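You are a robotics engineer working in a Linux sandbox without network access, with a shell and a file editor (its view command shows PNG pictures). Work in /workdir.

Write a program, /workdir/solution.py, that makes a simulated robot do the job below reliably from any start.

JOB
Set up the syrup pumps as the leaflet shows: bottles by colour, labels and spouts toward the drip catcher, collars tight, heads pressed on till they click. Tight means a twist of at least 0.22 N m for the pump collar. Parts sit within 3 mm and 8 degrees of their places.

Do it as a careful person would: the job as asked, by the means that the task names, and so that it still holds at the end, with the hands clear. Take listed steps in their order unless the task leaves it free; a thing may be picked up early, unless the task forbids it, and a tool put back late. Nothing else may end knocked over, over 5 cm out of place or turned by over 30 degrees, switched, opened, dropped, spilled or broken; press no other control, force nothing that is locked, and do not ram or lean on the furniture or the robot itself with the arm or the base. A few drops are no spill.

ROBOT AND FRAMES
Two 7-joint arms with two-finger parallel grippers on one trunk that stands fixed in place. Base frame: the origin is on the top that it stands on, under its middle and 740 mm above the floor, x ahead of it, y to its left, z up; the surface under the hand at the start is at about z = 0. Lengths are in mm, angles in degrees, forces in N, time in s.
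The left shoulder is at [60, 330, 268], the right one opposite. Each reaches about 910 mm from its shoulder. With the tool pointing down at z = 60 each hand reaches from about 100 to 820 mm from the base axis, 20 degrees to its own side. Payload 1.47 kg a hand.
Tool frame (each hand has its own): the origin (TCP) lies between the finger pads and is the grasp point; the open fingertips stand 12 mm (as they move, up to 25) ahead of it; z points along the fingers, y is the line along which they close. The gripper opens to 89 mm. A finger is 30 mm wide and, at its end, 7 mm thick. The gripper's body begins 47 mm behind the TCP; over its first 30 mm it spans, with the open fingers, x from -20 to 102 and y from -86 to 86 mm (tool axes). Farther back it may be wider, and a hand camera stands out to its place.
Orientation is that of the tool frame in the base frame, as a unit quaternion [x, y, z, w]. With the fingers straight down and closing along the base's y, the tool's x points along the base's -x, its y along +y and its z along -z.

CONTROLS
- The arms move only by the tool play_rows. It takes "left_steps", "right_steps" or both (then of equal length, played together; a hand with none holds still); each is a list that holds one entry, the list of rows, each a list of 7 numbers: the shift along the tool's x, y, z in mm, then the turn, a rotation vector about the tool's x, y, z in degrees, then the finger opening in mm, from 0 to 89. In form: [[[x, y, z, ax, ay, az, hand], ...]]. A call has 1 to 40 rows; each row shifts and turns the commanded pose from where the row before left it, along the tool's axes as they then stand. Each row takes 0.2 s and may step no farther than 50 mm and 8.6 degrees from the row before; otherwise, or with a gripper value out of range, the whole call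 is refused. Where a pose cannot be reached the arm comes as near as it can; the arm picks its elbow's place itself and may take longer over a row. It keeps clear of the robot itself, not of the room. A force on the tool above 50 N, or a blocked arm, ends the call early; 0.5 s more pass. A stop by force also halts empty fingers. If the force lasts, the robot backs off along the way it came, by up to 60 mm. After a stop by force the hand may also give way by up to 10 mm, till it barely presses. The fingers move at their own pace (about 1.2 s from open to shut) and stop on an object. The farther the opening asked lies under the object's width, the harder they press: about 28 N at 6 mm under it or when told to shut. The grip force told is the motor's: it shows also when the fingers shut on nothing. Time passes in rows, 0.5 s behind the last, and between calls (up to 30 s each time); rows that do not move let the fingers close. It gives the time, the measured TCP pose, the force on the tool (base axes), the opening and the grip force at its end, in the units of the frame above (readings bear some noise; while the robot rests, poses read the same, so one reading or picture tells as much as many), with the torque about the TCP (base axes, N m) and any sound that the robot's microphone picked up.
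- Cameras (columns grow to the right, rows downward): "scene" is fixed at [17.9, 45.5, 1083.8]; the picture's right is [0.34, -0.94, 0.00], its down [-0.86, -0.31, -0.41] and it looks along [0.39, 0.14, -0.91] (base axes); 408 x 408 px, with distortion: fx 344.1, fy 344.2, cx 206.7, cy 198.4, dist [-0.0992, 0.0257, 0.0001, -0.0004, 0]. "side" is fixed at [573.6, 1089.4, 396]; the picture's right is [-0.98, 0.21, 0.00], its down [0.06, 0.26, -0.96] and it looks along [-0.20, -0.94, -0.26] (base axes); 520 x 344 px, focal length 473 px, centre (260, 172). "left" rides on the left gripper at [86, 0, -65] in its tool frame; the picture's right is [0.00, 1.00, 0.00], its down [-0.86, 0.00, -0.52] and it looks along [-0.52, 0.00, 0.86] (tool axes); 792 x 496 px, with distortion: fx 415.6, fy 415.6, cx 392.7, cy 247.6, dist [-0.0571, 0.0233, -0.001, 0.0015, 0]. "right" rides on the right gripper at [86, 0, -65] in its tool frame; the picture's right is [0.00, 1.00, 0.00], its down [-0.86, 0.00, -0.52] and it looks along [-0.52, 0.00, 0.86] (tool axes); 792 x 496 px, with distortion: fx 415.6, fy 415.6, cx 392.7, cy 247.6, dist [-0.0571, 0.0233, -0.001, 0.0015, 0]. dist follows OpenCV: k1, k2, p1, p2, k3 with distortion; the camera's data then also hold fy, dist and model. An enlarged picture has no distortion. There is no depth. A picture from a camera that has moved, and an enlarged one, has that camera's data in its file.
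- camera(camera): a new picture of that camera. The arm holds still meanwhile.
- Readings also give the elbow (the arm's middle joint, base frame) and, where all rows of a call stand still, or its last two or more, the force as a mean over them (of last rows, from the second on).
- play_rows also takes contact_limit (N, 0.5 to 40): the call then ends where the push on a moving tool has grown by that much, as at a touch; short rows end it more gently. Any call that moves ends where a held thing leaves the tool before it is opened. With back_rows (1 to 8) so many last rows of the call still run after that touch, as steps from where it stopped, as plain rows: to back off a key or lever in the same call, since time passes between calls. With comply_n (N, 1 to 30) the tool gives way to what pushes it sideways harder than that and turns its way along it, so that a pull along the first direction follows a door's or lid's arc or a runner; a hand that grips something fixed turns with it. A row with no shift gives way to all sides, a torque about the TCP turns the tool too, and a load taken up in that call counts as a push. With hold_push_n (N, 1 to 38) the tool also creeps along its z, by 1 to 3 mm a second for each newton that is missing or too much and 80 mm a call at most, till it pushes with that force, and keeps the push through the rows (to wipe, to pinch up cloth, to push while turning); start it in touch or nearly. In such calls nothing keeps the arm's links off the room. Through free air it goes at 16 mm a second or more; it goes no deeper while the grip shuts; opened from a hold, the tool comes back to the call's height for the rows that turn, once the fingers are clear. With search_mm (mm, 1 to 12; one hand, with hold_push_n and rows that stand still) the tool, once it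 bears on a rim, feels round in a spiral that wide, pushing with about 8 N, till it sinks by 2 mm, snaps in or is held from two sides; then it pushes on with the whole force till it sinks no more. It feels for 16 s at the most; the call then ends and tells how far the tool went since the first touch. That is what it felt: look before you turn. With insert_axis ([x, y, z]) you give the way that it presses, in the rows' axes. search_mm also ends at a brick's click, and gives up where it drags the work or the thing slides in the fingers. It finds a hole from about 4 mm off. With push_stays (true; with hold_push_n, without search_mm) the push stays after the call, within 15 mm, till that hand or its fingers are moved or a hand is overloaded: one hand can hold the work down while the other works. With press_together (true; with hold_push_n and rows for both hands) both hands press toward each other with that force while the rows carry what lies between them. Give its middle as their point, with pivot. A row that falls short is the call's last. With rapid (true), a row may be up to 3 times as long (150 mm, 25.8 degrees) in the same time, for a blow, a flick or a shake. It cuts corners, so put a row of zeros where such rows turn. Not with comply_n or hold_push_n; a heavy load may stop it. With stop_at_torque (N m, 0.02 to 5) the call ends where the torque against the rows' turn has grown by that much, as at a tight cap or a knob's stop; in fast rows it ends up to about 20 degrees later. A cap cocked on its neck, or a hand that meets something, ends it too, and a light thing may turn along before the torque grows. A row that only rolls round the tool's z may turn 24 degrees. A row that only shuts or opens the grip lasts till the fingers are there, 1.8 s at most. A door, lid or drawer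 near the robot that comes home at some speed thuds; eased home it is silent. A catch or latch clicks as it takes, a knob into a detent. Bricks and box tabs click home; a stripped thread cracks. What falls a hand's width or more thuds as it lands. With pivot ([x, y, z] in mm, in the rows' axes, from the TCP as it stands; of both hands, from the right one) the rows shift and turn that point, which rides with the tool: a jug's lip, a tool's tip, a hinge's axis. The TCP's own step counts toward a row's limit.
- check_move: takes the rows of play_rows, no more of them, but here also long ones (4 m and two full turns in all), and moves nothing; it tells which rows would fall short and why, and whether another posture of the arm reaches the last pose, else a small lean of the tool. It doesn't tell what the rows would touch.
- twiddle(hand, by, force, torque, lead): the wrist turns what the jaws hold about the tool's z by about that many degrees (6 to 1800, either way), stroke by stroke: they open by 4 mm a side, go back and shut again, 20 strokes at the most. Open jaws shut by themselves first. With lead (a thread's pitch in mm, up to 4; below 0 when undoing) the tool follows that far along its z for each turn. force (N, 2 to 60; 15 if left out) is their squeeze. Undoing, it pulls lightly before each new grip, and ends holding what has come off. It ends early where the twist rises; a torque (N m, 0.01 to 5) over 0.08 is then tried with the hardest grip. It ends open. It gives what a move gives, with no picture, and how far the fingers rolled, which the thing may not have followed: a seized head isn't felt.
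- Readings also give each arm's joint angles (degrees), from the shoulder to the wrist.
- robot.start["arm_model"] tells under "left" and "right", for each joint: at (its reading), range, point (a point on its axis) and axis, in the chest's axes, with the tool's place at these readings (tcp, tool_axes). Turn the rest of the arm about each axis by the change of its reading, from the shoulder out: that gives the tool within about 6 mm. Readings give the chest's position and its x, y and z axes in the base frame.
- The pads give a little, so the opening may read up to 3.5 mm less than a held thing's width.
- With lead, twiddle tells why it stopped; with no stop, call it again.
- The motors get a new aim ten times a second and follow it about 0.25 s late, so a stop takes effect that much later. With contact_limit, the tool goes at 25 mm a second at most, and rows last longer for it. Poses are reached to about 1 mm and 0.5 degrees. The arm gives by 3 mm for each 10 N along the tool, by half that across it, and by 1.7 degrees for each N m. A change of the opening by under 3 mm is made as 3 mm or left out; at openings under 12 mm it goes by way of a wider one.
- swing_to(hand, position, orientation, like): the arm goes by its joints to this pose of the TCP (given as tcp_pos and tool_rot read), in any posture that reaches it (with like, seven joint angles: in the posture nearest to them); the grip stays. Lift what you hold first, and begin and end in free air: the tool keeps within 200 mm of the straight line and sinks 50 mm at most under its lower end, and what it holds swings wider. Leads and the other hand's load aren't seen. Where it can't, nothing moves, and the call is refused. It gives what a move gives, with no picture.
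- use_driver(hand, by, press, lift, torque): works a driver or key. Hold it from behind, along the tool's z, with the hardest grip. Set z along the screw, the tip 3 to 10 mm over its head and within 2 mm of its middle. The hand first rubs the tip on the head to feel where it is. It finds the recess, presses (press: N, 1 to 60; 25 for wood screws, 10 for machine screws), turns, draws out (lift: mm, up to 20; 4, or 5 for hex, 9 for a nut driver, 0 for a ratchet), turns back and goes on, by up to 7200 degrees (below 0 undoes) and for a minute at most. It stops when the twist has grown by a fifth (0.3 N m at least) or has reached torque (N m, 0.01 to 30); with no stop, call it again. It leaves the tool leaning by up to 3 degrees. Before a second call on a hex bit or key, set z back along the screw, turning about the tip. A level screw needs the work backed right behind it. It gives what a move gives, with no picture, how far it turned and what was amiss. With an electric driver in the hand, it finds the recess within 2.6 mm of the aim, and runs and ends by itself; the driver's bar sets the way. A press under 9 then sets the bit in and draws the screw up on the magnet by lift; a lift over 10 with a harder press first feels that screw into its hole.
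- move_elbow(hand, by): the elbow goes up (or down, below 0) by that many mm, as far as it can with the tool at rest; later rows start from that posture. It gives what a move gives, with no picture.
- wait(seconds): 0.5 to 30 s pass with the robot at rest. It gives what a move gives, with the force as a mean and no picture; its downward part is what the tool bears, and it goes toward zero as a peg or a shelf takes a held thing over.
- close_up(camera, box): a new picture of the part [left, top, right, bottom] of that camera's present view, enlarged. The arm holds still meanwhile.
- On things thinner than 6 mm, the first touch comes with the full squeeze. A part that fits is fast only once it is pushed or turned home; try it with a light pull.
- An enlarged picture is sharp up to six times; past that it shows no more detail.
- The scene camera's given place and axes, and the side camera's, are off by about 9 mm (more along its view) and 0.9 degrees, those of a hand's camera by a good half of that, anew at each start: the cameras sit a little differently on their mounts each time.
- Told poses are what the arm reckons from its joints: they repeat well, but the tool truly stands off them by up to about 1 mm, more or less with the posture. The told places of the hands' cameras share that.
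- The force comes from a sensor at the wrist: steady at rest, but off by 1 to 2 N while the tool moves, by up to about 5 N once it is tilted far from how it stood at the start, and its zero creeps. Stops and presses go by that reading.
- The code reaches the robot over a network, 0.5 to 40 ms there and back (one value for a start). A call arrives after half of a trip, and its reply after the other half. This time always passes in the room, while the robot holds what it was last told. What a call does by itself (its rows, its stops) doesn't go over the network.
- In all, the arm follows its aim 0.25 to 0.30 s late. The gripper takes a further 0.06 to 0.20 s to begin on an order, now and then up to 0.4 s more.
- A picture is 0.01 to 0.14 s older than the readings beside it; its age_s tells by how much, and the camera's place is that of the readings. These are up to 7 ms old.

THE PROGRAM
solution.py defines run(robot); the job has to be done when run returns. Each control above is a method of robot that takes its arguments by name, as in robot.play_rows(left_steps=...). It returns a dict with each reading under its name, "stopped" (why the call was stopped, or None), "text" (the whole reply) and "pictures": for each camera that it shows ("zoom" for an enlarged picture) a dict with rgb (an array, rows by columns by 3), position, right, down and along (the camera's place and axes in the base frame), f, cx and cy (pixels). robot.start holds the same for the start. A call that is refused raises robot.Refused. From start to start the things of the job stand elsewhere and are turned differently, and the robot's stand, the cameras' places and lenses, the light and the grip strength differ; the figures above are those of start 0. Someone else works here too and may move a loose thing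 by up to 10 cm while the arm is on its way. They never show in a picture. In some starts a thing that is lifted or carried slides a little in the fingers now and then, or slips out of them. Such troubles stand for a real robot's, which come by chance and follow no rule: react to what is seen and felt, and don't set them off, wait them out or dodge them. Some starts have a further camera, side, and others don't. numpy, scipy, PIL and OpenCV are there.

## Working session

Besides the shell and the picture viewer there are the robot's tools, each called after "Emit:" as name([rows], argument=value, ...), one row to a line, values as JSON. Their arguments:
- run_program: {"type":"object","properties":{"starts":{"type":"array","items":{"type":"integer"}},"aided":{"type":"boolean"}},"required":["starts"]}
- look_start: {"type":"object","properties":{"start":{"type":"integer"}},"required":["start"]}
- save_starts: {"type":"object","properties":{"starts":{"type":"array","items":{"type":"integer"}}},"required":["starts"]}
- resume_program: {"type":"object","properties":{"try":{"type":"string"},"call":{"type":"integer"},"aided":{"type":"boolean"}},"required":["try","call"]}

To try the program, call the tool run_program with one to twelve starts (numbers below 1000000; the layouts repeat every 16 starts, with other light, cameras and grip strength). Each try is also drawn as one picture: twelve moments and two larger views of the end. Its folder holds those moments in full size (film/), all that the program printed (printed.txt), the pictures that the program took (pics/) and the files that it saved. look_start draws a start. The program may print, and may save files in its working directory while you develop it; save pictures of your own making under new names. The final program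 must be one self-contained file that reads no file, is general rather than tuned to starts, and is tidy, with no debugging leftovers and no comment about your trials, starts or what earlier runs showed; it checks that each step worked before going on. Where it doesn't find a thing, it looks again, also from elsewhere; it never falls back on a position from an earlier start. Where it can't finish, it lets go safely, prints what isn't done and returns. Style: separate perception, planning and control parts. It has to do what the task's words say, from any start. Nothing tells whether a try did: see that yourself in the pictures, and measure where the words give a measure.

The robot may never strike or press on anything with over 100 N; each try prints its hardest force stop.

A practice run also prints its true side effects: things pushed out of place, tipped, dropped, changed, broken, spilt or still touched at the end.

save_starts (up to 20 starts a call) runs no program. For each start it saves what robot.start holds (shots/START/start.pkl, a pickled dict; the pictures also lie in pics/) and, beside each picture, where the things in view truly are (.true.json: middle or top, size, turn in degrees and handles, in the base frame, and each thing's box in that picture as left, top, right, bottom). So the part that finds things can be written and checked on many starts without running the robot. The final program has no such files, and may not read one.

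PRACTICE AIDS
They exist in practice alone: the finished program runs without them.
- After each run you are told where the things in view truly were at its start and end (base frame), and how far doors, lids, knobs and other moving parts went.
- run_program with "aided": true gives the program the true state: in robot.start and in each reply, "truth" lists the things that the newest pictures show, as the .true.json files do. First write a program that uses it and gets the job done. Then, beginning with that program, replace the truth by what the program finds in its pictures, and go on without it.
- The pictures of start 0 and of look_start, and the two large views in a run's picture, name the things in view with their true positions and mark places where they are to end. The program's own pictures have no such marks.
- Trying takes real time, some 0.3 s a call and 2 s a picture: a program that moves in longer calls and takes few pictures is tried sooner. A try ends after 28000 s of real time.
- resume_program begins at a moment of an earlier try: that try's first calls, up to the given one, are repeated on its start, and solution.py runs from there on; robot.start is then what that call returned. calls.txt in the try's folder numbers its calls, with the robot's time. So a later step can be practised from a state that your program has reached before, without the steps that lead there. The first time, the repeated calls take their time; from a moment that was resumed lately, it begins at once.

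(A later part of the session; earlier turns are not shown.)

Emit:
run_program(starts=[1,3,16,21,22,25,30,39,40,42,43,45], aided=true)

```text
start 1: the program crashed; ended at 467 s after 261 calls; force stops 0; side effects: none; picture: runs/031_start1/film.png
truly, at the start (base frame, mm): syrup caddy middle [424.0, 93.0, 17.0], turned -140.0 degrees; drip catcher middle [290.0, -148.0, 9.0], turned -135.0 degrees; syrup bottle middle [526.0, 479.0, 64.0], turned -120.0 degrees; pump body middle [642.0, 428.0, 99.0], turned -129.0 degrees; pump spring middle [270.0, 115.0, 12.0], turned 139.0 degrees; syrup bottle middle [611.0, 563.0, 64.0], turned 20.0 degrees; pump body middle [601.0, 377.0, 99.0], turned -129.0 degrees; pump spring middle [276.0, -40.0, 12.0], turned 57.0 degrees; syrup bottle middle [445.0, 427.0, 64.0], turned 68.0 degrees; pump body middle [560.0, 327.0, 99.0], turned -129.0 degrees; pump spring middle [441.0, -144.0, 12.0], turned -102.0 degrees; pump collar middle [197.0, 182.0, 10.0], turned -103.0 degrees; pump collar middle [40.0, 98.0, 10.0], turned -147.0 degrees; pump collar middle [78.0, -70.0, 10.0], turned 97.0 degrees; pump head middle [204.0, 25.0, 14.0], turned -136.0 degrees; pump head middle [217.0, -97.0, 14.0], turned -160.0 degrees
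truly, at the end (base frame, mm): syrup caddy middle [424.0, 93.0, 17.0], turned -140.0 degrees; drip catcher middle [400.0, 122.0, 17.0], turned -140.0 degrees; syrup bottle middle [511.0, 122.0, 74.0], turned -140.0 degrees; pump body middle [642.0, 428.0, 99.0], turned -129.0 degrees; pump spring middle [270.0, 115.0, 12.0], turned 139.0 degrees; syrup bottle middle [445.0, 68.0, 74.0], turned -140.0 degrees; pump body middle [601.0, 234.0, 11.0], turned 62.0 degrees; pump spring middle [276.0, -40.0, 12.0], turned 57.0 degrees; syrup bottle middle [379.0, 13.0, 74.0], turned -140.0 degrees; pump body middle [560.0, 327.0, 99.0], turned -129.0 degrees; pump spring middle [441.0, -144.0, 12.0], turned -102.0 degrees; pump collar middle [197.0, 182.0, 10.0], turned -103.0 degrees; pump collar middle [40.0, 98.0, 10.0], turned -147.0 degrees; pump collar middle [78.0, -70.0, 10.0], turned 97.0 degrees; pump head middle [204.0, 25.0, 14.0], turned -136.0 degrees; pump head middle [217.0, -97.0, 14.0], turned -160.0 degrees
Setback: injected drop.
Traceback (most recent call last):
  File "solution.py", line 2595, in run
    script(job, extra)
    ~~~~~~^^^^^^^^^^^^
  File "solution.py", line 2639, in script
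    job.work(True)
    ~~~~~~~~^^^^^^
  File "solution.py", line 2483, in work
    self.survey_again(self.mishaps[-1])
    ~~~~~~~~~~~~~~~~~^^^^^^^^^^^^^^^^^^
  File "solution.py", line 2040, in survey_again
    self.seek(views, near)
    ~~~~~~~~~^^^^^^^^^^^^^
  File "solution.py", line 1996, in seek
    if bench.examine(feet, sure, close if len(close) > 1 else close + far):
       ~~~~~~~~~~~~~^^^^^^^^^^^^^^^^^^^^^^^^^^^^^^^^^^^^^^^^^^^^^^^^^^^^^^
  File "solution.py", line 1199, in examine
    matches = {name: recognise(name, feet, views, self.things() + ROBOT) for name in self.missing()}
                     ~~~~~~~~~^^^^^^^^^^^^^^^^^^^^^^^^^^^^^^^^^^^^^^^^^^
  File "solution.py", line 951, in recognise
    scores, count = map(sum, zip(*(edges.scores(thing, feet - centre) for edges in maps)))
    ^^^^^^^^^^^^^
ValueError: not enough values to unpack (expected 2, got 0)

start 3: the program ran to its end; ended at 2488 s after 1207 calls; force stops 0; side effects: none; picture: runs/031_start3/film.png
truly, at the start (base frame, mm): syrup caddy middle [444.0, 181.0, 17.0], turned -156.0 degrees; drip catcher middle [325.0, -113.0, 9.0], turned -135.0 degrees; syrup bottle middle [410.0, 453.0, 64.0], turned -5.0 degrees; pump body middle [719.0, 392.0, 99.0], turned -137.0 degrees; pump spring middle [186.0, 228.0, 12.0], turned 21.0 degrees; syrup bottle middle [715.0, 598.0, 64.0], turned -125.0 degrees; pump body middle [671.0, 348.0, 99.0], turned -137.0 degrees; pump spring middle [302.0, 250.0, 12.0], turned 72.0 degrees; syrup bottle middle [509.0, 386.0, 64.0], turned -48.0 degrees; pump body middle [623.0, 304.0, 99.0], turned -137.0 degrees; pump spring middle [35.0, 163.0, 12.0], turned -126.0 degrees; pump collar middle [195.0, 127.0, 10.0], turned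 101.0 degrees; pump collar middle [100.0, 133.0, 10.0], turned -39.0 degrees; pump collar middle [116.0, 55.0, 10.0], turned -85.0 degrees; pump head middle [282.0, 43.0, 14.0], turned -151.0 degrees; pump head middle [204.0, -38.0, 14.0], turned -170.0 degrees
truly, at the end (base frame, mm): syrup caddy middle [444.0, 181.0, 17.0], turned -156.0 degrees; drip catcher middle [429.0, 217.0, 17.0], turned -156.0 degrees; syrup bottle middle [536.0, 186.0, 74.0], turned -156.0 degrees; pump body middle [379.0, 117.0, 108.0], turned -167.0 degrees; pump spring middle [536.0, 185.0, 157.0], turned 42.0 degrees; syrup bottle middle [458.0, 151.0, 74.0], turned -156.0 degrees; pump body middle [536.0, 185.0, 108.0], turned -155.0 degrees; pump spring middle [458.0, 151.0, 157.0], turned -162.0 degrees; syrup bottle middle [379.0, 117.0, 74.0], turned -155.0 degrees; pump body middle [458.0, 151.0, 108.0], turned -157.0 degrees; pump spring middle [379.0, 118.0, 157.0], turned -59.0 degrees; pump collar middle [458.0, 151.0, 135.0], turned 131.0 degrees; pump collar middle [536.0, 186.0, 135.0], turned 6.0 degrees; pump collar middle [379.0, 117.0, 135.0], turned 55.0 degrees; pump head middle [438.0, -32.0, 22.0], turned -130.0 degrees; pump head middle [449.0, 169.0, 184.0], turned -154.0 degrees
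Setback: injected drop.
Setback: the left arm was stopped (stopped in row 9 (left hand): the held thing left the tool).
Setback: injected drop.
Setback: the left arm was stopped (stopped in row 11 (left hand): the held thing left the tool).
Setback: injected drop.
Setback: no head is to be seen within reach.
Setback: no head is to be seen within reach.
Setback: no head is to be seen within reach.
Setback: no head is to be seen within reach.
Setback: no head is to be seen within reach.
Setback: no head is to be seen within reach.
Setback: no head is to be seen within reach.

start 16: the program ran to its end; ended at 1007 s after 577 calls; force stops 0; side effects: none; picture: runs/031_start16/film.png
truly, at the start (base frame, mm): syrup caddy middle [282.0, 255.0, 17.0], turned -29.0 degrees; drip catcher middle [350.0, -138.0, 9.0], turned -109.0 degrees; syrup bottle middle [450.0, 520.0, 64.0], turned 22.0 degrees; pump body middle [703.0, 416.0, 99.0], turned -158.0 degrees; pump spring middle [469.0, 153.0, 12.0], turned 165.0 degrees; syrup bottle middle [547.0, 492.0, 64.0], turned -101.0 degrees; pump body middle [642.0, 392.0, 99.0], turned -158.0 degrees; pump spring middle [380.0, 71.0, 12.0], turned 176.0 degrees; syrup bottle middle [325.0, 447.0, 64.0], turned -58.0 degrees; pump body middle [582.0, 368.0, 99.0], turned -158.0 degrees; pump spring middle [202.0, 125.0, 12.0], turned 64.0 degrees; pump collar middle [119.0, 165.0, 10.0], turned 163.0 degrees; pump collar middle [157.0, 84.0, 10.0], turned 109.0 degrees; pump collar middle [171.0, -63.0, 10.0], turned 52.0 degrees; pump head middle [290.0, 27.0, 14.0], turned -122.0 degrees; pump head middle [234.0, -92.0, 14.0], turned 136.0 degrees
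truly, at the end (base frame, mm): syrup caddy middle [282.0, 255.0, 17.0], turned -29.0 degrees; drip catcher middle [263.0, 222.0, 17.0], turned -29.0 degrees; syrup bottle middle [224.0, 324.0, 74.0], turned -29.0 degrees; pump body middle [224.0, 324.0, 109.0], turned -164.0 degrees; pump spring middle [469.0, 153.0, 12.0], turned 165.0 degrees; syrup bottle middle [297.0, 283.0, 74.0], turned -29.0 degrees; pump body middle [467.0, -29.0, 11.0], turned -41.0 degrees; pump spring middle [380.0, 71.0, 12.0], turned 176.0 degrees; syrup bottle middle [371.0, 242.0, 74.0], turned -29.0 degrees; pump body middle [297.0, 283.0, 109.0], turned 180.0 degrees; pump spring middle [202.0, 125.0, 12.0], turned 64.0 degrees; pump collar middle [119.0, 165.0, 10.0], turned 163.0 degrees; pump collar middle [157.0, 84.0, 10.0], turned 109.0 degrees; pump collar middle [171.0, -63.0, 10.0], turned 52.0 degrees; pump head middle [290.0, 27.0, 14.0], turned -122.0 degrees; pump head middle [234.0, -92.0, 14.0], turned 136.0 degrees
Setback: injected drop.
Setback: no body is to be seen within reach.
Setback: no body is to be seen within reach.
Setback: no body is to be seen within reach.
Setback: no body is to be seen within reach.
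Setback: no body is to be seen within reach.
Setback: no body is to be seen within reach.
Setback: no body is to be seen within reach.

start 21: the program ran to its end; ended at 1446 s after 701 calls; force stops 0; side effects: none; picture: runs/031_start21/film.png
truly, at the start (base frame, mm): syrup caddy middle [394.0, 207.0, 17.0], turned -138.0 degrees; drip catcher middle [295.0, -147.0, 9.0], turned 41.0 degrees; syrup bottle middle [593.0, 452.0, 64.0], turned 49.0 degrees; pump body middle [716.0, 374.0, 99.0], turned -127.0 degrees; pump spring middle [266.0, 321.0, 12.0], turned -26.0 degrees; syrup bottle middle [559.0, 532.0, 64.0], turned 62.0 degrees; pump body middle [677.0, 322.0, 99.0], turned -127.0 degrees; pump spring middle [521.0, 133.0, 12.0], turned -51.0 degrees; syrup bottle middle [446.0, 448.0, 64.0], turned -93.0 degrees; pump body middle [639.0, 270.0, 99.0], turned -127.0 degrees; pump spring middle [257.0, 59.0, 12.0], turned 178.0 degrees; pump collar middle [155.0, 251.0, 10.0], turned 133.0 degrees; pump collar middle [182.0, 139.0, 10.0], turned -21.0 degrees; pump collar middle [22.0, 101.0, 10.0], turned -103.0 degrees; pump head middle [387.0, -5.0, 14.0], turned 80.0 degrees; pump head middle [240.0, -37.0, 14.0], turned -174.0 degrees
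truly, at the end (base frame, mm): syrup caddy middle [394.0, 207.0, 17.0], turned -138.0 degrees; drip catcher middle [368.0, 235.0, 17.0], turned 42.0 degrees; syrup bottle middle [479.0, 239.0, 74.0], turned -137.0 degrees; pump body middle [352.0, 124.0, 109.0], turned -168.0 degrees; pump spring middle [266.0, 321.0, 12.0], turned -26.0 degrees; syrup bottle middle [416.0, 183.0, 74.0], turned -138.0 degrees; pump body middle [479.0, 240.0, 108.0], turned -140.0 degrees; pump spring middle [521.0, 133.0, 12.0], turned -51.0 degrees; syrup bottle middle [352.0, 125.0, 74.0], turned -138.0 degrees; pump body middle [415.0, 183.0, 108.0], turned -143.0 degrees; pump spring middle [257.0, 59.0, 12.0], turned 178.0 degrees; pump collar middle [479.0, 239.0, 135.0], turned 162.0 degrees; pump collar middle [416.0, 183.0, 135.0], turned 5.0 degrees; pump collar middle [300.0, -177.0, 10.0], turned -27.0 degrees; pump head middle [387.0, -5.0, 14.0], turned 80.0 degrees; pump head middle [240.0, -37.0, 14.0], turned -174.0 degrees
Setback: injected drop.
Setback: the collar does not go in.
Setback: no collar is to be seen within reach.
Setback: the left arm was stopped (out of reach).
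Setback: no collar is to be seen within reach.
Setback: no collar is to be seen within reach.
Setback: no collar is to be seen within reach.

start 22: the program ran to its end; ended at 1562 s after 835 calls; force stops 0; side effects: none; picture: runs/031_start22/film.png
truly, at the start (base frame, mm): syrup caddy middle [382.0, 278.0, 17.0], turned -49.0 degrees; drip catcher middle [346.0, -102.0, 9.0], turned -123.0 degrees; syrup bottle middle [612.0, 557.0, 64.0], turned 169.0 degrees; pump body middle [748.0, 387.0, 99.0], turned -124.0 degrees; pump spring middle [185.0, 134.0, 12.0], turned 60.0 degrees; syrup bottle middle [818.0, 474.0, 64.0], turned 177.0 degrees; pump body middle [711.0, 334.0, 99.0], turned -124.0 degrees; pump spring middle [502.0, 28.0, 12.0], turned 88.0 degrees; syrup bottle middle [494.0, 361.0, 64.0], turned 69.0 degrees; pump body middle [675.0, 280.0, 99.0], turned -124.0 degrees; pump spring middle [189.0, 224.0, 12.0], turned 79.0 degrees; pump collar middle [303.0, 47.0, 10.0], turned -128.0 degrees; pump collar middle [101.0, 72.0, 10.0], turned 35.0 degrees; pump collar middle [158.0, 34.0, 10.0], turned 152.0 degrees; pump head middle [279.0, -28.0, 14.0], turned -130.0 degrees; pump head middle [201.0, -56.0, 14.0], turned 116.0 degrees
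truly, at the end (base frame, mm): syrup caddy middle [382.0, 278.0, 17.0], turned -49.0 degrees; drip catcher middle [354.0, 253.0, 17.0], turned -49.0 degrees; syrup bottle middle [352.0, 364.0, 74.0], turned -49.0 degrees; pump body middle [353.0, 364.0, 109.0], turned -49.0 degrees; pump spring middle [185.0, 134.0, 12.0], turned 60.0 degrees; syrup bottle middle [407.0, 299.0, 74.0], turned -50.0 degrees; pump body middle [408.0, 299.0, 109.0], turned -124.0 degrees; pump spring middle [502.0, 28.0, 12.0], turned 88.0 degrees; syrup bottle middle [462.0, 234.0, 74.0], turned -48.0 degrees; pump body middle [640.0, 355.0, 11.0], turned 118.0 degrees; pump spring middle [189.0, 224.0, 12.0], turned 79.0 degrees; pump collar middle [303.0, 47.0, 10.0], turned -128.0 degrees; pump collar middle [101.0, 72.0, 10.0], turned 35.0 degrees; pump collar middle [158.0, 34.0, 10.0], turned 152.0 degrees; pump head middle [279.0, -28.0, 14.0], turned -130.0 degrees; pump head middle [201.0, -56.0, 14.0], turned 116.0 degrees
Setback: the left arm was stopped (stopped in row 8 (left hand): the held thing left the tool).
Setback: the left arm was stopped (stopped in row 6 (left hand): the held thing left the tool).
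Setback: injected drop.
Setback: no body is to be seen within reach.
Setback: no body is to be seen within reach.
Setback: no body is to be seen within reach.
Setback: no body is to be seen within reach.
Setback: no body is to be seen within reach.
Setback: no body is to be seen within reach.
Setback: no body is to be seen within reach.

start 25: the program crashed; ended at 2020 s after 883 calls; force stops 1, the hardest at 50 N; side effects: none; picture: runs/031_start25/film.png
truly, at the start (base frame, mm): syrup caddy middle [287.0, 170.0, 17.0], turned -56.0 degrees; drip catcher middle [384.0, -267.0, 9.0], turned 168.0 degrees; syrup bottle middle [507.0, 401.0, 64.0], turned -10.0 degrees; pump body middle [708.0, 338.0, 99.0], turned -163.0 degrees; pump spring middle [434.0, 198.0, 12.0], turned -123.0 degrees; syrup bottle middle [465.0, 580.0, 64.0], turned 84.0 degrees; pump body middle [645.0, 320.0, 99.0], turned -163.0 degrees; pump spring middle [111.0, -73.0, 12.0], turned 123.0 degrees; syrup bottle middle [378.0, 411.0, 64.0], turned 130.0 degrees; pump body middle [583.0, 301.0, 99.0], turned -163.0 degrees; pump spring middle [68.0, 42.0, 12.0], turned -94.0 degrees; pump collar middle [219.0, 48.0, 10.0], turned -30.0 degrees; pump collar middle [88.0, 159.0, 10.0], turned -118.0 degrees; pump collar middle [116.0, -176.0, 10.0], turned 125.0 degrees; pump head middle [404.0, -11.0, 14.0], turned -164.0 degrees; pump head middle [271.0, -87.0, 14.0], turned 8.0 degrees
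truly, at the end (base frame, mm): syrup caddy middle [287.0, 170.0, 17.0], turned -56.0 degrees; drip catcher middle [256.0, 149.0, 17.0], turned -56.0 degrees; syrup bottle middle [267.0, 259.0, 74.0], turned -55.0 degrees; pump body middle [361.0, 117.0, 108.0], turned 154.0 degrees; syrup bottle middle [315.0, 188.0, 74.0], turned -56.0 degrees; pump body middle [315.0, 188.0, 108.0], turned 169.0 degrees; pump spring middle [266.0, 259.0, 157.0], turned 171.0 degrees; syrup bottle middle [361.0, 117.0, 74.0], turned -55.0 degrees; pump body middle [267.0, 258.0, 108.0], turned -173.0 degrees; pump spring middle [361.0, 117.0, 157.0], turned -34.0 degrees; pump collar middle [315.0, 188.0, 135.0], turned 2.0 degrees; pump collar middle [267.0, 259.0, 135.0], turned -65.0 degrees; pump collar middle [361.0, 117.0, 135.0], turned -78.0 degrees; pump head middle [286.0, -51.0, 14.0], turned 178.0 degrees; pump head middle [271.0, -87.0, 14.0], turned 8.0 degrees; pump head middle [299.0, 176.0, 184.0], turned -54.0 degrees
Setback: the fingers did not close on the collar.
Setback: injected drop.
Setback: the left arm was stopped (stopped in row 33 (left hand): the held thing left the tool).
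Setback: the spring does not go in.
Setback: injected drop.
Traceback (most recent call last):
  File "solution.py", line 2595, in run
    script(job, extra)
    ~~~~~~^^^^^^^^^^^^
  File "solution.py", line 2639, in script
    job.work(True)
    ~~~~~~~~^^^^^^
  File "solution.py", line 2483, in work
    self.survey_again(self.mishaps[-1])
    ~~~~~~~~~~~~~~~~~^^^^^^^^^^^^^^^^^^
  File "solution.py", line 2040, in survey_again
    self.seek(views, near)
    ~~~~~~~~~^^^^^^^^^^^^^
  File "solution.py", line 1996, in seek
    if bench.examine(feet, sure, close if len(close) > 1 else close + far):
       ~~~~~~~~~~~~~^^^^^^^^^^^^^^^^^^^^^^^^^^^^^^^^^^^^^^^^^^^^^^^^^^^^^^
  File "solution.py", line 1199, in examine
    matches = {name: recognise(name, feet, views, self.things() + ROBOT) for name in self.missing()}
                     ~~~~~~~~~^^^^^^^^^^^^^^^^^^^^^^^^^^^^^^^^^^^^^^^^^^
  File "solution.py", line 951, in recognise
    scores, count = map(sum, zip(*(edges.scores(thing, feet - centre) for edges in maps)))
    ^^^^^^^^^^^^^
ValueError: not enough values to unpack (expected 2, got 0)

start 30: the program crashed; ended at 436 s after 289 calls; force stops 0; side effects: none; picture: runs/031_start30/film.png
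truly, at the start (base frame, mm): syrup caddy middle [417.0, 182.0, 17.0], turned 149.0 degrees; drip catcher middle [306.0, -192.0, 9.0], turned -140.0 degrees; syrup bottle middle [571.0, 452.0, 64.0], turned -126.0 degrees; pump body middle [680.0, 363.0, 99.0], turned -128.0 degrees; pump spring middle [174.0, -56.0, 12.0], turned -67.0 degrees; syrup bottle middle [493.0, 543.0, 64.0], turned -123.0 degrees; pump body middle [640.0, 312.0, 99.0], turned -128.0 degrees; pump spring middle [192.0, -111.0, 12.0], turned 142.0 degrees; syrup bottle middle [418.0, 438.0, 64.0], turned 70.0 degrees; pump body middle [600.0, 260.0, 99.0], turned -128.0 degrees; pump spring middle [180.0, 204.0, 12.0], turned -128.0 degrees; pump collar middle [190.0, 84.0, 10.0], turned 33.0 degrees; pump collar middle [67.0, 168.0, 10.0], turned 58.0 degrees; pump collar middle [44.0, -117.0, 10.0], turned -152.0 degrees; pump head middle [284.0, 19.0, 14.0], turned 22.0 degrees; pump head middle [260.0, -80.0, 14.0], turned 60.0 degrees
truly, at the end (base frame, mm): syrup caddy middle [417.0, 182.0, 17.0], turned 149.0 degrees; drip catcher middle [436.0, 216.0, 17.0], turned -31.0 degrees; syrup bottle middle [473.0, 111.0, 74.0], turned 148.0 degrees; pump body middle [680.0, 363.0, 99.0], turned -128.0 degrees; pump spring middle [174.0, -56.0, 12.0], turned -67.0 degrees; syrup bottle middle [399.0, 154.0, 74.0], turned 149.0 degrees; pump body middle [640.0, 311.0, 99.0], turned -128.0 degrees; pump spring middle [192.0, -111.0, 12.0], turned 142.0 degrees; syrup bottle middle [326.0, 198.0, 74.0], turned 150.0 degrees; pump body middle [444.0, 163.0, 44.0], turned -51.0 degrees; pump spring middle [180.0, 204.0, 12.0], turned -128.0 degrees; pump collar middle [190.0, 84.0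, 10.0], turned 33.0 degrees; pump collar middle [67.0, 168.0, 10.0], turned 58.0 degrees; pump collar middle [44.0, -117.0, 10.0], turned -152.0 degrees; pump head middle [284.0, 19.0, 14.0], turned 22.0 degrees; pump head middle [260.0, -80.0, 14.0], turned 60.0 degrees
Setback: injected drop.
Setback: injected drop.
Traceback (most recent call last):
  File "solution.py", line 2595, in run
    script(job, extra)
    ~~~~~~^^^^^^^^^^^^
  File "solution.py", line 2639, in script
    job.work(True)
    ~~~~~~~~^^^^^^
  File "solution.py", line 2483, in work
    self.survey_again(self.mishaps[-1])
    ~~~~~~~~~~~~~~~~~^^^^^^^^^^^^^^^^^^
  File "solution.py", line 2040, in survey_again
    self.seek(views, near)
    ~~~~~~~~~^^^^^^^^^^^^^
  File "solution.py", line 1996, in seek
    if bench.examine(feet, sure, close if len(close) > 1 else close + far):
       ~~~~~~~~~~~~~^^^^^^^^^^^^^^^^^^^^^^^^^^^^^^^^^^^^^^^^^^^^^^^^^^^^^^
  File "solution.py", line 1199, in examine
    matches = {name: recognise(name, feet, views, self.things() + ROBOT) for name in self.missing()}
                     ~~~~~~~~~^^^^^^^^^^^^^^^^^^^^^^^^^^^^^^^^^^^^^^^^^^
  File "solution.py", line 951, in recognise
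    scores, count = map(sum, zip(*(edges.scores(thing, feet - centre) for edges in maps)))
    ^^^^^^^^^^^^^
ValueError: not enough values to unpack (expected 2, got 0)

start 39: the program ran to its end; ended at 2070 s after 966 calls; force stops 2, the hardest at 50 N; side effects: none; picture: runs/031_start39/film.png
truly, at the start (base frame, mm): syrup caddy middle [380.0, 199.0, 17.0], turned -119.0 degrees; drip catcher middle [359.0, -91.0, 9.0], turned -127.0 degrees; syrup bottle middle [572.0, 399.0, 64.0], turned 52.0 degrees; pump body middle [751.0, 353.0, 99.0], turned -139.0 degrees; pump spring middle [551.0, 297.0, 12.0], turned -28.0 degrees; syrup bottle middle [504.0, 529.0, 64.0], turned 109.0 degrees; pump body middle [702.0, 310.0, 99.0], turned -139.0 degrees; pump spring middle [596.0, 212.0, 12.0], turned -100.0 degrees; syrup bottle middle [458.0, 430.0, 64.0], turned 51.0 degrees; pump body middle [653.0, 268.0, 99.0], turned -139.0 degrees; pump spring middle [158.0, 258.0, 12.0], turned 157.0 degrees; pump collar middle [108.0, 149.0, 10.0], turned -60.0 degrees; pump collar middle [151.0, -2.0, 10.0], turned 2.0 degrees; pump collar middle [167.0, -170.0, 10.0], turned -176.0 degrees; pump head middle [311.0, 2.0, 14.0], turned -140.0 degrees; pump head middle [219.0, 70.0, 14.0], turned -162.0 degrees
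truly, at the end (base frame, mm): syrup caddy middle [380.0, 199.0, 17.0], turned -119.0 degrees; drip catcher middle [346.0, 217.0, 17.0], turned -119.0 degrees; syrup bottle middle [450.0, 258.0, 74.0], turned -119.0 degrees; pump body middle [368.0, 109.0, 108.0], turned 18.0 degrees; pump spring middle [409.0, 184.0, 157.0], turned -97.0 degrees; syrup bottle middle [409.0, 183.0, 74.0], turned -119.0 degrees; pump body middle [451.0, 258.0, 108.0], turned -149.0 degrees; pump spring middle [367.0, 109.0, 157.0], turned -119.0 degrees; syrup bottle middle [367.0, 109.0, 74.0], turned -119.0 degrees; pump body middle [408.0, 184.0, 108.0], turned -155.0 degrees; pump spring middle [451.0, 257.0, 157.0], turned -174.0 degrees; pump collar middle [367.0, 109.0, 135.0], turned -60.0 degrees; pump collar middle [409.0, 183.0, 135.0], turned 35.0 degrees; pump collar middle [450.0, 258.0, 135.0], turned -5.0 degrees; pump head middle [391.0, 193.0, 184.0], turned -119.0 degrees; pump head middle [433.0, 267.0, 184.0], turned -118.0 degrees
Setback: injected drop.
Setback: injected drop.
Setback: injected drop.
Setback: injected drop.
Setback: the spring does not go in.

start 40: the program ran to its end; ended at 1348 s after 768 calls; force stops 0; side effects: none; picture: runs/031_start40/film.png
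truly, at the start (base frame, mm): syrup caddy middle [359.0, 340.0, 17.0], turned -56.0 degrees; drip catcher middle [325.0, -113.0, 9.0], turned -135.0 degrees; syrup bottle middle [587.0, 447.0, 64.0], turned -34.0 degrees; pump body middle [754.0, 328.0, 99.0], turned -149.0 degrees; pump spring middle [477.0, 59.0, 12.0], turned 53.0 degrees; syrup bottle middle [715.0, 506.0, 64.0], turned 67.0 degrees; pump body middle [698.0, 295.0, 99.0], turned -149.0 degrees; pump spring middle [216.0, 130.0, 12.0], turned 8.0 degrees; syrup bottle middle [467.0, 441.0, 64.0], turned 146.0 degrees; pump body middle [642.0, 261.0, 99.0], turned -149.0 degrees; pump spring middle [306.0, 14.0, 12.0], turned -43.0 degrees; pump collar middle [256.0, 233.0, 10.0], turned 173.0 degrees; pump collar middle [163.0, 258.0, 10.0], turned 143.0 degrees; pump collar middle [80.0, 142.0, 10.0], turned -103.0 degrees; pump head middle [453.0, 118.0, 14.0], turned 117.0 degrees; pump head middle [199.0, 1.0, 14.0], turned -108.0 degrees
truly, at the end (base frame, mm): syrup caddy middle [359.0, 340.0, 17.0], turned -56.0 degrees; drip catcher middle [327.0, 318.0, 17.0], turned -56.0 degrees; syrup bottle middle [337.0, 428.0, 74.0], turned -56.0 degrees; pump body middle [563.0, 375.0, 10.0], turned -105.0 degrees; pump spring middle [477.0, 59.0, 12.0], turned 53.0 degrees; syrup bottle middle [386.0, 358.0, 74.0], turned -56.0 degrees; pump body middle [338.0, 428.0, 109.0], turned -132.0 degrees; pump spring middle [216.0, 130.0, 12.0], turned 8.0 degrees; syrup bottle middle [433.0, 287.0, 74.0], turned -56.0 degrees; pump body middle [386.0, 357.0, 109.0], turned -126.0 degrees; pump spring middle [306.0, 14.0, 12.0], turned -43.0 degrees; pump collar middle [256.0, 233.0, 10.0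], turned 173.0 degrees; pump collar middle [163.0, 258.0, 10.0], turned 143.0 degrees; pump collar middle [80.0, 142.0, 10.0], turned -103.0 degrees; pump head middle [453.0, 118.0, 14.0], turned 117.0 degrees; pump head middle [199.0, 1.0, 14.0], turned -108.0 degrees
Setback: injected drop.
Setback: the left arm was stopped (stopped in row 10 (left hand): the held thing left the tool).
Setback: the caddy is not where it was.
Setback: the caddy is not where it was.
Setback: the caddy is not where it was.
Setback: the caddy is not where it was.
Setback: the caddy is not where it was.
Setback: the caddy is not where it was.

start 42: the program ran to its end; ended at 1865 s after 916 calls; force stops 0; side effects: none; picture: runs/031_start42/film.png
truly, at the start (base frame, mm): syrup caddy middle [377.0, 132.0, 17.0], turned -33.0 degrees; drip catcher middle [280.0, -139.0, 9.0], turned -134.0 degrees; syrup bottle middle [513.0, 486.0, 64.0], turned 128.0 degrees; pump body middle [687.0, 292.0, 99.0], turned -146.0 degrees; pump spring middle [83.0, 99.0, 12.0], turned -81.0 degrees; syrup bottle middle [523.0, 380.0, 64.0], turned -145.0 degrees; pump body middle [632.0, 256.0, 99.0], turned -146.0 degrees; pump spring middle [212.0, 4.0, 12.0], turned -140.0 degrees; syrup bottle middle [432.0, 414.0, 64.0], turned -131.0 degrees; pump body middle [578.0, 220.0, 99.0], turned -146.0 degrees; pump spring middle [272.0, -249.0, 12.0], turned -138.0 degrees; pump collar middle [152.0, -26.0, 10.0], turned -151.0 degrees; pump collar middle [170.0, 59.0, 10.0], turned 180.0 degrees; pump collar middle [101.0, 17.0, 10.0], turned -134.0 degrees; pump head middle [260.0, 39.0, 14.0], turned -137.0 degrees; pump head middle [172.0, -130.0, 14.0], turned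 55.0 degrees
truly, at the end (base frame, mm): syrup caddy middle [377.0, 132.0, 17.0], turned -33.0 degrees; drip catcher middle [355.0, 100.0, 17.0], turned -33.0 degrees; syrup bottle middle [323.0, 205.0, 74.0], turned -33.0 degrees; pump body middle [466.0, 112.0, 108.0], turned -166.0 degrees; pump spring middle [323.0, 206.0, 157.0], turned -27.0 degrees; syrup bottle middle [394.0, 159.0, 74.0], turned -32.0 degrees; pump body middle [395.0, 158.0, 108.0], turned -34.0 degrees; pump spring middle [234.0, 19.0, 12.0], turned -126.0 degrees; syrup bottle middle [465.0, 112.0, 74.0], turned -31.0 degrees; pump body middle [324.0, 205.0, 108.0], turned -148.0 degrees; pump spring middle [396.0, 158.0, 157.0], turned -105.0 degrees; pump collar middle [323.0, 205.0, 135.0], turned -102.0 degrees; pump collar middle [394.0, 159.0, 135.0], turned -33.0 degrees; pump collar middle [465.0, 112.0, 135.0], turned -92.0 degrees; pump head middle [262.0, 40.0, 14.0], turned -142.0 degrees; pump head middle [172.0, -130.0, 14.0], turned 55.0 degrees
Setback: injected drop.
Setback: injected drop.
Setback: injected drop.
Setback: no spring is to be seen within reach.
Setback: no spring is to be seen within reach.
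Setback: no spring is to be seen within reach.
Setback: no spring is to be seen within reach.
Setback: no spring is to be seen within reach.
Setback: no spring is to be seen within reach.
Setback: no spring is to be seen within reach.

start 43: the program ran to its end; ended at 1298 s after 749 calls; force stops 0; side effects: none; picture: runs/031_start43/film.png
truly, at the start (base frame, mm): syrup caddy middle [360.0, 251.0, 17.0], turned 14.0 degrees; drip catcher middle [331.0, -199.0, 9.0], turned 85.0 degrees; syrup bottle middle [669.0, 533.0, 64.0], turned 52.0 degrees; pump body middle [751.0, 418.0, 99.0], turned -139.0 degrees; pump spring middle [524.0, 138.0, 12.0], turned 163.0 degrees; syrup bottle middle [719.0, 590.0, 64.0], turned -38.0 degrees; pump body middle [702.0, 375.0, 99.0], turned -139.0 degrees; pump spring middle [407.0, 3.0, 12.0], turned -149.0 degrees; syrup bottle middle [422.0, 466.0, 64.0], turned 24.0 degrees; pump body middle [653.0, 332.0, 99.0], turned -139.0 degrees; pump spring middle [445.0, 54.0, 12.0], turned -19.0 degrees; pump collar middle [168.0, 148.0, 10.0], turned -15.0 degrees; pump collar middle [207.0, 29.0, 10.0], turned -44.0 degrees; pump collar middle [101.0, 64.0, 10.0], turned -76.0 degrees; pump head middle [308.0, 8.0, 14.0], turned -141.0 degrees; pump head middle [252.0, -92.0, 14.0], turned 140.0 degrees
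truly, at the end (base frame, mm): syrup caddy middle [360.0, 251.0, 17.0], turned 14.0 degrees; drip catcher middle [369.0, 214.0, 17.0], turned -166.0 degrees; syrup bottle middle [270.0, 262.0, 74.0], turned 14.0 degrees; pump body middle [751.0, 417.0, 99.0], turned -139.0 degrees; pump spring middle [524.0, 138.0, 12.0], turned 163.0 degrees; syrup bottle middle [351.0, 283.0, 74.0], turned 14.0 degrees; pump body middle [702.0, 375.0, 99.0], turned -139.0 degrees; pump spring middle [407.0, 3.0, 12.0], turned -149.0 degrees; syrup bottle middle [434.0, 304.0, 74.0], turned 14.0 degrees; pump body middle [284.0, 144.0, 28.0], turned -42.0 degrees; pump spring middle [445.0, 54.0, 12.0], turned -19.0 degrees; pump collar middle [168.0, 148.0, 10.0], turned -15.0 degrees; pump collar middle [207.0, 29.0, 10.0], turned -44.0 degrees; pump collar middle [101.0, 64.0, 10.0], turned -76.0 degrees; pump head middle [308.0, 8.0, 14.0], turned -141.0 degrees; pump head middle [252.0, -92.0, 14.0], turned 140.0 degrees
Setback: injected drop.
Setback: injected drop.
Setback: the caddy is not where it was.
Setback: the caddy is not where it was.
Setback: the caddy is not where it was.
Setback: the caddy is not where it was.
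Setback: the caddy is not where it was.
Setback: the caddy is not where it was.

start 45: the program crashed; ended at 554 s after 351 calls; force stops 0; side effects: none; picture: runs/031_start45/film.png
truly, at the start (base frame, mm): syrup caddy middle [471.0, 135.0, 17.0], turned 41.0 degrees; drip catcher middle [345.0, -163.0, 9.0], turned -103.0 degrees; syrup bottle middle [643.0, 487.0, 64.0], turned 46.0 degrees; pump body middle [726.0, 341.0, 99.0], turned -136.0 degrees; pump spring middle [185.0, -124.0, 12.0], turned -36.0 degrees; syrup bottle middle [827.0, 395.0, 64.0], turned 137.0 degrees; pump body middle [679.0, 296.0, 99.0], turned -136.0 degrees; pump spring middle [166.0, 220.0, 12.0], turned -89.0 degrees; syrup bottle middle [443.0, 535.0, 64.0], turned 19.0 degrees; pump body middle [632.0, 250.0, 99.0], turned -136.0 degrees; pump spring middle [128.0, 26.0, 12.0], turned -130.0 degrees; pump collar middle [168.0, 58.0, 10.0], turned 137.0 degrees; pump collar middle [226.0, 131.0, 10.0], turned -17.0 degrees; pump collar middle [82.0, 88.0, 10.0], turned 65.0 degrees; pump head middle [294.0, 8.0, 14.0], turned 12.0 degrees; pump head middle [257.0, -56.0, 14.0], turned -125.0 degrees
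truly, at the end (base frame, mm): syrup caddy middle [471.0, 135.0, 17.0], turned 41.0 degrees; drip catcher middle [497.0, 107.0, 17.0], turned -139.0 degrees; syrup bottle middle [386.0, 104.0, 74.0], turned 41.0 degrees; pump body middle [726.0, 341.0, 99.0], turned -136.0 degrees; pump spring middle [185.0, -124.0, 12.0], turned -36.0 degrees; syrup bottle middle [451.0, 160.0, 74.0], turned 41.0 degrees; pump body middle [679.0, 296.0, 99.0], turned -136.0 degrees; pump spring middle [166.0, 220.0, 12.0], turned -89.0 degrees; syrup bottle middle [515.0, 216.0, 74.0], turned 41.0 degrees; pump body middle [598.0, 135.0, 42.0], turned -142.0 degrees; pump spring middle [128.0, 26.0, 12.0], turned -130.0 degrees; pump collar middle [168.0, 58.0, 10.0], turned 137.0 degrees; pump collar middle [226.0, 131.0, 10.0], turned -17.0 degrees; pump collar middle [82.0, 88.0, 10.0], turned 65.0 degrees; pump head middle [294.0, 8.0, 14.0], turned 12.0 degrees; pump head middle [257.0, -56.0, 14.0], turned -125.0 degrees
Setback: injected drop.
Setback: injected drop.
Traceback (most recent call last):
  File "solution.py", line 2595, in run
    script(job, extra)
    ~~~~~~^^^^^^^^^^^^
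  File "solution.py", line 2639, in script
    job.work(True)
    ~~~~~~~~^^^^^^
  File "solution.py", line 2483, in work
    self.survey_again(self.mishaps[-1])
    ~~~~~~~~~~~~~~~~~^^^^^^^^^^^^^^^^^^
  File "solution.py", line 2040, in survey_again
    self.seek(views, near)
    ~~~~~~~~~^^^^^^^^^^^^^
  File "solution.py", line 1996, in seek
    if bench.examine(feet, sure, close if len(close) > 1 else close + far):
       ~~~~~~~~~~~~~^^^^^^^^^^^^^^^^^^^^^^^^^^^^^^^^^^^^^^^^^^^^^^^^^^^^^^
  File "solution.py", line 1199, in examine
    matches = {name: recognise(name, feet, views, self.things() + ROBOT) for name in self.missing()}
                     ~~~~~~~~~^^^^^^^^^^^^^^^^^^^^^^^^^^^^^^^^^^^^^^^^^^
  File "solution.py", line 951, in recognise
    scores, count = map(sum, zip(*(edges.scores(thing, feet - centre) for edges in maps)))
    ^^^^^^^^^^^^^
ValueError: not enough values to unpack (expected 2, got 0)
```

```bash
cd /workdir
for s in 1 16 22 30 40 43 45; do echo "== $s"; grep -E "DROPPED|SETBACK|examined|layout|END" runs/031_start$s/log.txt | cut -c1-230 | head -12; done
```

```text
== 1
  v88 layout 1 ((4 0.59) (9 0.92) (13 0.22))
  v185 DROPPED body 11 [538.45 180.9  283.11]
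  v185 SETBACK injected drop
  v243 examined [624.19 390.03   0.  ] True 3 ((body [[600.08 305.35   3.04] yaw 47.92 tilt 84.6 share 0.28 n 693]))
  v252 examined [619.15 219.46   0.  ] True 3 ((body [[530.22 272.9    3.04] yaw -29.15 tilt 84.6 share 0.84 n 679]))
  v261 examined [612.84 196.51   0.  ] True 3 ((body [[529.97 272.44   3.04] yaw -29.12 tilt 84.6 share 0.72 n 429]))
== 16
  v76 layout 0 ((4 0.04) (10 0.79))
  v188 DROPPED body 0 [633.34 385.77 317.35]
  v188 SETBACK injected drop
  v246 examined [459.49 -26.6    0.  ] True 3 ((body [[416.58 -93.5    3.04] yaw 52.21 tilt 84.6 share 0.82 n 681]))
  v280 SETBACK no body is to be seen within reach
  v329 SETBACK no body is to be seen within reach
  v378 SETBACK no body is to be seen within reach
  v427 SETBACK no body is to be seen within reach
  v476 SETBACK no body is to be seen within reach
  v525 SETBACK no body is to be seen within reach
  v574 SETBACK no body is to be seen within reach
  v577 END ((put in (body 2)) (put in (collar 1))) 10
== 22
  v88 layout 6 ((4 0.46) (10 0.33) (15 0.06))
  v119 SETBACK the left arm was stopped (stopped in row 8 (left hand): the held thing left the tool)
  v177 examined [825.14 529.77   0.  ] True 3 ((bottle [[762.1  510.39  24.6 ] yaw 44.38 tilt 90.0 share 0.75 n 314]))
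  v279 SETBACK the left arm was stopped (stopped in row 6 (left hand): the held thing left the tool)
  v344 examined [571.47 315.23   0.  ] True 3 ((bottle [[530.84 318.75  25.31] yaw -44.60 tilt 88.7 share 0.73 n 358]))
  v418 DROPPED body 7 [542.05 288.88 195.64]
  v418 SETBACK injected drop
  v476 examined [639.46 364.07   0.  ] True 3 ((body [[603.66 283.58   3.04] yaw 62.75 tilt 84.6 share 0.87 n 550]))
  v514 SETBACK no body is to be seen within reach
  v567 SETBACK no body is to be seen within reach
  v620 SETBACK no body is to be seen within reach
  v673 SETBACK no body is to be seen within reach
== 30
  v76 layout 14 ((0 0.56) (4 0.70) (8 0.65) (11 0.89) (14 0.16))
  v91 DROPPED catcher 11 [416.92 -14.47 146.98]
  v91 SETBACK injected drop
  v149 examined [394.08 -39.43   0.  ] True 3 ((catcher [[396.45 -33.56   0.  ] yaw 72.27 tilt 0.0 share 0.83 n 660]))
  v240 DROPPED body 11 [449.73 170.13 305.02]
  v240 SETBACK injected drop
== 40
  v84 layout 8 ((4 0.35) (7 0.08) (10 0.44) (15 0.53))
  v177 DROPPED body 6 [545.08 310.91 201.96]
  v177 SETBACK injected drop
  v235 examined [570.45 359.7    0.  ] True 3 ((body [[532.23 281.69   3.04] yaw 63.42 tilt 84.6 share 0.86 n 697]))
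  v287 SETBACK the left arm was stopped (stopped in row 10 (left hand): the held thing left the tool)
  v349 examined [555.62 371.25   0.  ] True 3 ((body [[639.16 351.21   3.04] yaw 163.93 tilt 84.6 share 0.85 n 683]))
  v361 SETBACK the caddy is not where it was
  v425 examined [555.5  372.91   0.  ] True 3 ((body [[638.83 352.59   3.04] yaw 163.90 tilt 84.6 share 0.86 n 682]))
  v440 SETBACK the caddy is not where it was
  v503 examined [557.18 372.78   0.  ] True 3 ((body [[640.32 352.31   3.04] yaw 163.58 tilt 84.6 share 0.85 n 683]))
  v519 SETBACK the caddy is not where it was
  v584 examined [558.  372.8   0. ] True 3 ((body [[641.38 352.62   3.04] yaw 163.80 tilt 84.6 share 0.85 n 681]))
== 43
  v83 layout 11 ((3 0.51) (4 0.77) (7 0.97) (12 0.20) (13 0.08))
  v154 DROPPED bottle 3 [438.67 357.78 144.73]
  v154 SETBACK injected drop
  v216 examined [423.48 463.41   0.  ] True 3 ((bottle [[443.25 366.58  24.6 ] yaw 11.17 tilt 90.0 share 0.27 n 464]))
  v225 examined [437.58 380.89   0.  ] True 3 ((bottle [[418.87 465.12  27.25] yaw -77.77 tilt 79.7 share 0.70 n 485]))
  v278 DROPPED body 13 [415.58 285.22 315.01]
  v278 SETBACK injected drop
  v336 examined [284.51  97.07   0.  ] True 3 ((body [[270.34  65.35   3.19] yaw 77.88 tilt 71.8 share 0.78 n 678]))
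  v348 SETBACK the caddy is not where it was
  v412 examined [282.49  97.73   0.  ] True 3 ((body [[267.66  66.28   2.97] yaw 76.36 tilt 71.8 share 0.77 n 681]))
  v424 SETBACK the caddy is not where it was
  v488 examined [281.04  97.39   0.  ] True 3 ((body [[266.32  66.16   2.7 ] yaw 77.05 tilt 71.7 share 0.78 n 678]))
== 45
  v89 layout 13 ((3 0.14) (4 0.46) (10 0.05) (13 0.49))
  v185 DROPPED bottle 1 [468.82 492.66 129.  ]
  v185 SETBACK injected drop
  v243 examined [494.1  415.65   0.  ] True 3 ((bottle [[464.85 489.47  24.6 ] yaw -176.60 tilt 90.0 share 0.72 n 459]))
  v302 DROPPED body 5 [551.31 198.62 308.1 ]
  v302 SETBACK injected drop
```

```bash
cd /workdir; sed -n '/v185 SETBACK/,$p' runs/031_start1/log.txt | grep -v "^ #" | cut -c1-260 | head -20; echo; sed -n '/v246 examined/,/v280 SETBACK/p' runs/031_start16/log.txt | grep -v "^ #"| cut -c1-250 | awk 'NR<14 || NR%6==0'
```

```text
  v185 SETBACK injected drop
  v219 no route [ 141.61 -132.86  350.  ]
  v234 station [[424.14  92.3   -0.  ] yaw -140.30 tilt 0.0 share 0.68 n 3117]
  v234 rack 16 ()
  v243 examined [624.19 390.03   0.  ] True 3 ((body [[600.08 305.35   3.04] yaw 47.92 tilt 84.6 share 0.28 n 693]))
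  v252 examined [619.15 219.46   0.  ] True 3 ((body [[530.22 272.9    3.04] yaw -29.15 tilt 84.6 share 0.84 n 679]))
  v261 examined [612.84 196.51   0.  ] True 3 ((body [[529.97 272.44   3.04] yaw -29.12 tilt 84.6 share 0.72 n 429]))
Traceback (most recent call last):
  File "solution.py", line 2595, in run
    script(job, extra)
    ~~~~~~^^^^^^^^^^^^
  File "solution.py", line 2639, in script
    job.work(True)
    ~~~~~~~~^^^^^^
  File "solution.py", line 2483, in work
    self.survey_again(self.mishaps[-1])
    ~~~~~~~~~~~~~~~~~^^^^^^^^^^^^^^^^^^
  File "solution.py", line 2040, in survey_again
    self.seek(views, near)
    ~~~~~~~~~^^^^^^^^^^^^^

  v246 examined [459.49 -26.6    0.  ] True 3 ((body [[416.58 -93.5    3.04] yaw 52.21 tilt 84.6 share 0.82 n 681]))
  v246 stock (<head [ 200. -267.    0.] 177> <head [306.  16.   0.] -122> <head [ 219. -107.    0.] 137> <collar [118. 164.   0.] 0> <collar [156.  83.   0.] 0> <collar [171. -63.   0.] 0> <spring [468. 153.  -0.] -0> <spring [201. 125.   0.] -0> <sp
  == checkpoint 246
  v246 step ((put in (body 1)))
  v247 plan <body [582. 368.  17.] 22> left t135 l0 [  0.  -0. 155.] 1 5.40
  v250 sight body [[582.43 367.79  17.  ] yaw 21.69 tilt 0.0 share 0.55 n 111] [ 0.52 -0.18 -0.   -0.   -0.    0.  ]
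  v255 in hand body [[580.89 368.69 144.34] yaw 21.76 tilt 0.3 share 0.94 n 157] [ 0.25  0.    0.23  0.17 -0.09 -0.  ] (((581.00 369.00 226.00) -158.00 0 (145.00 308.00)))
  v258 in hand body [[295.67 282.96 151.66] yaw 1.08 tilt 0.4 share 0.94 n 156] [-0.05 -0.03  0.1  -0.05  0.15  0.  ] (((296.00 283.00 233.00) -179.00 0 (152.00 315.00)))
  v258 sight station [[296.61 282.73  10.  ] yaw -29.39 tilt 0.0 share 0.91 n 162] [ 0.09  0.14  0.   -0.   -0.   -0.95]
  v258 sight bottle [[296.61 282.73  10.  ] yaw -29.39 tilt 0.0 share 0.91 n 162] [ 0.  0.  0. -0. -0. -0.]
  v260 lowered [ 0.89 -0.51  0.27 -0.16 -0.26  0.34] [-0.4 -0.4  0.4]
  v263 sight body [[296.24 282.78  27.62] yaw 0.11 tilt 0.0 share 0.65 n 111] [-0.36  0.05  0.62 -0.    0.   -0.  ]
  v263 placed body (((297.00 283.00 109.00) 180.00 0 (27.00 190.00)))
  v272 in hand body [[702.59 414.72 143.99] yaw 21.64 tilt 0.1 share 0.92 n 156] [ 0.41 -0.    0.25 -0.06 -0.2   0.  ] (((703.00 416.00 226.00) -158.00 0 (145.00 308.00)))
  v280 sight body [[222.4  323.74  25.89] yaw 16.20 tilt 0.0 share 0.71 n 106] [-1.34  0.58 -1.11 -0.   -0.    0.  ]
```

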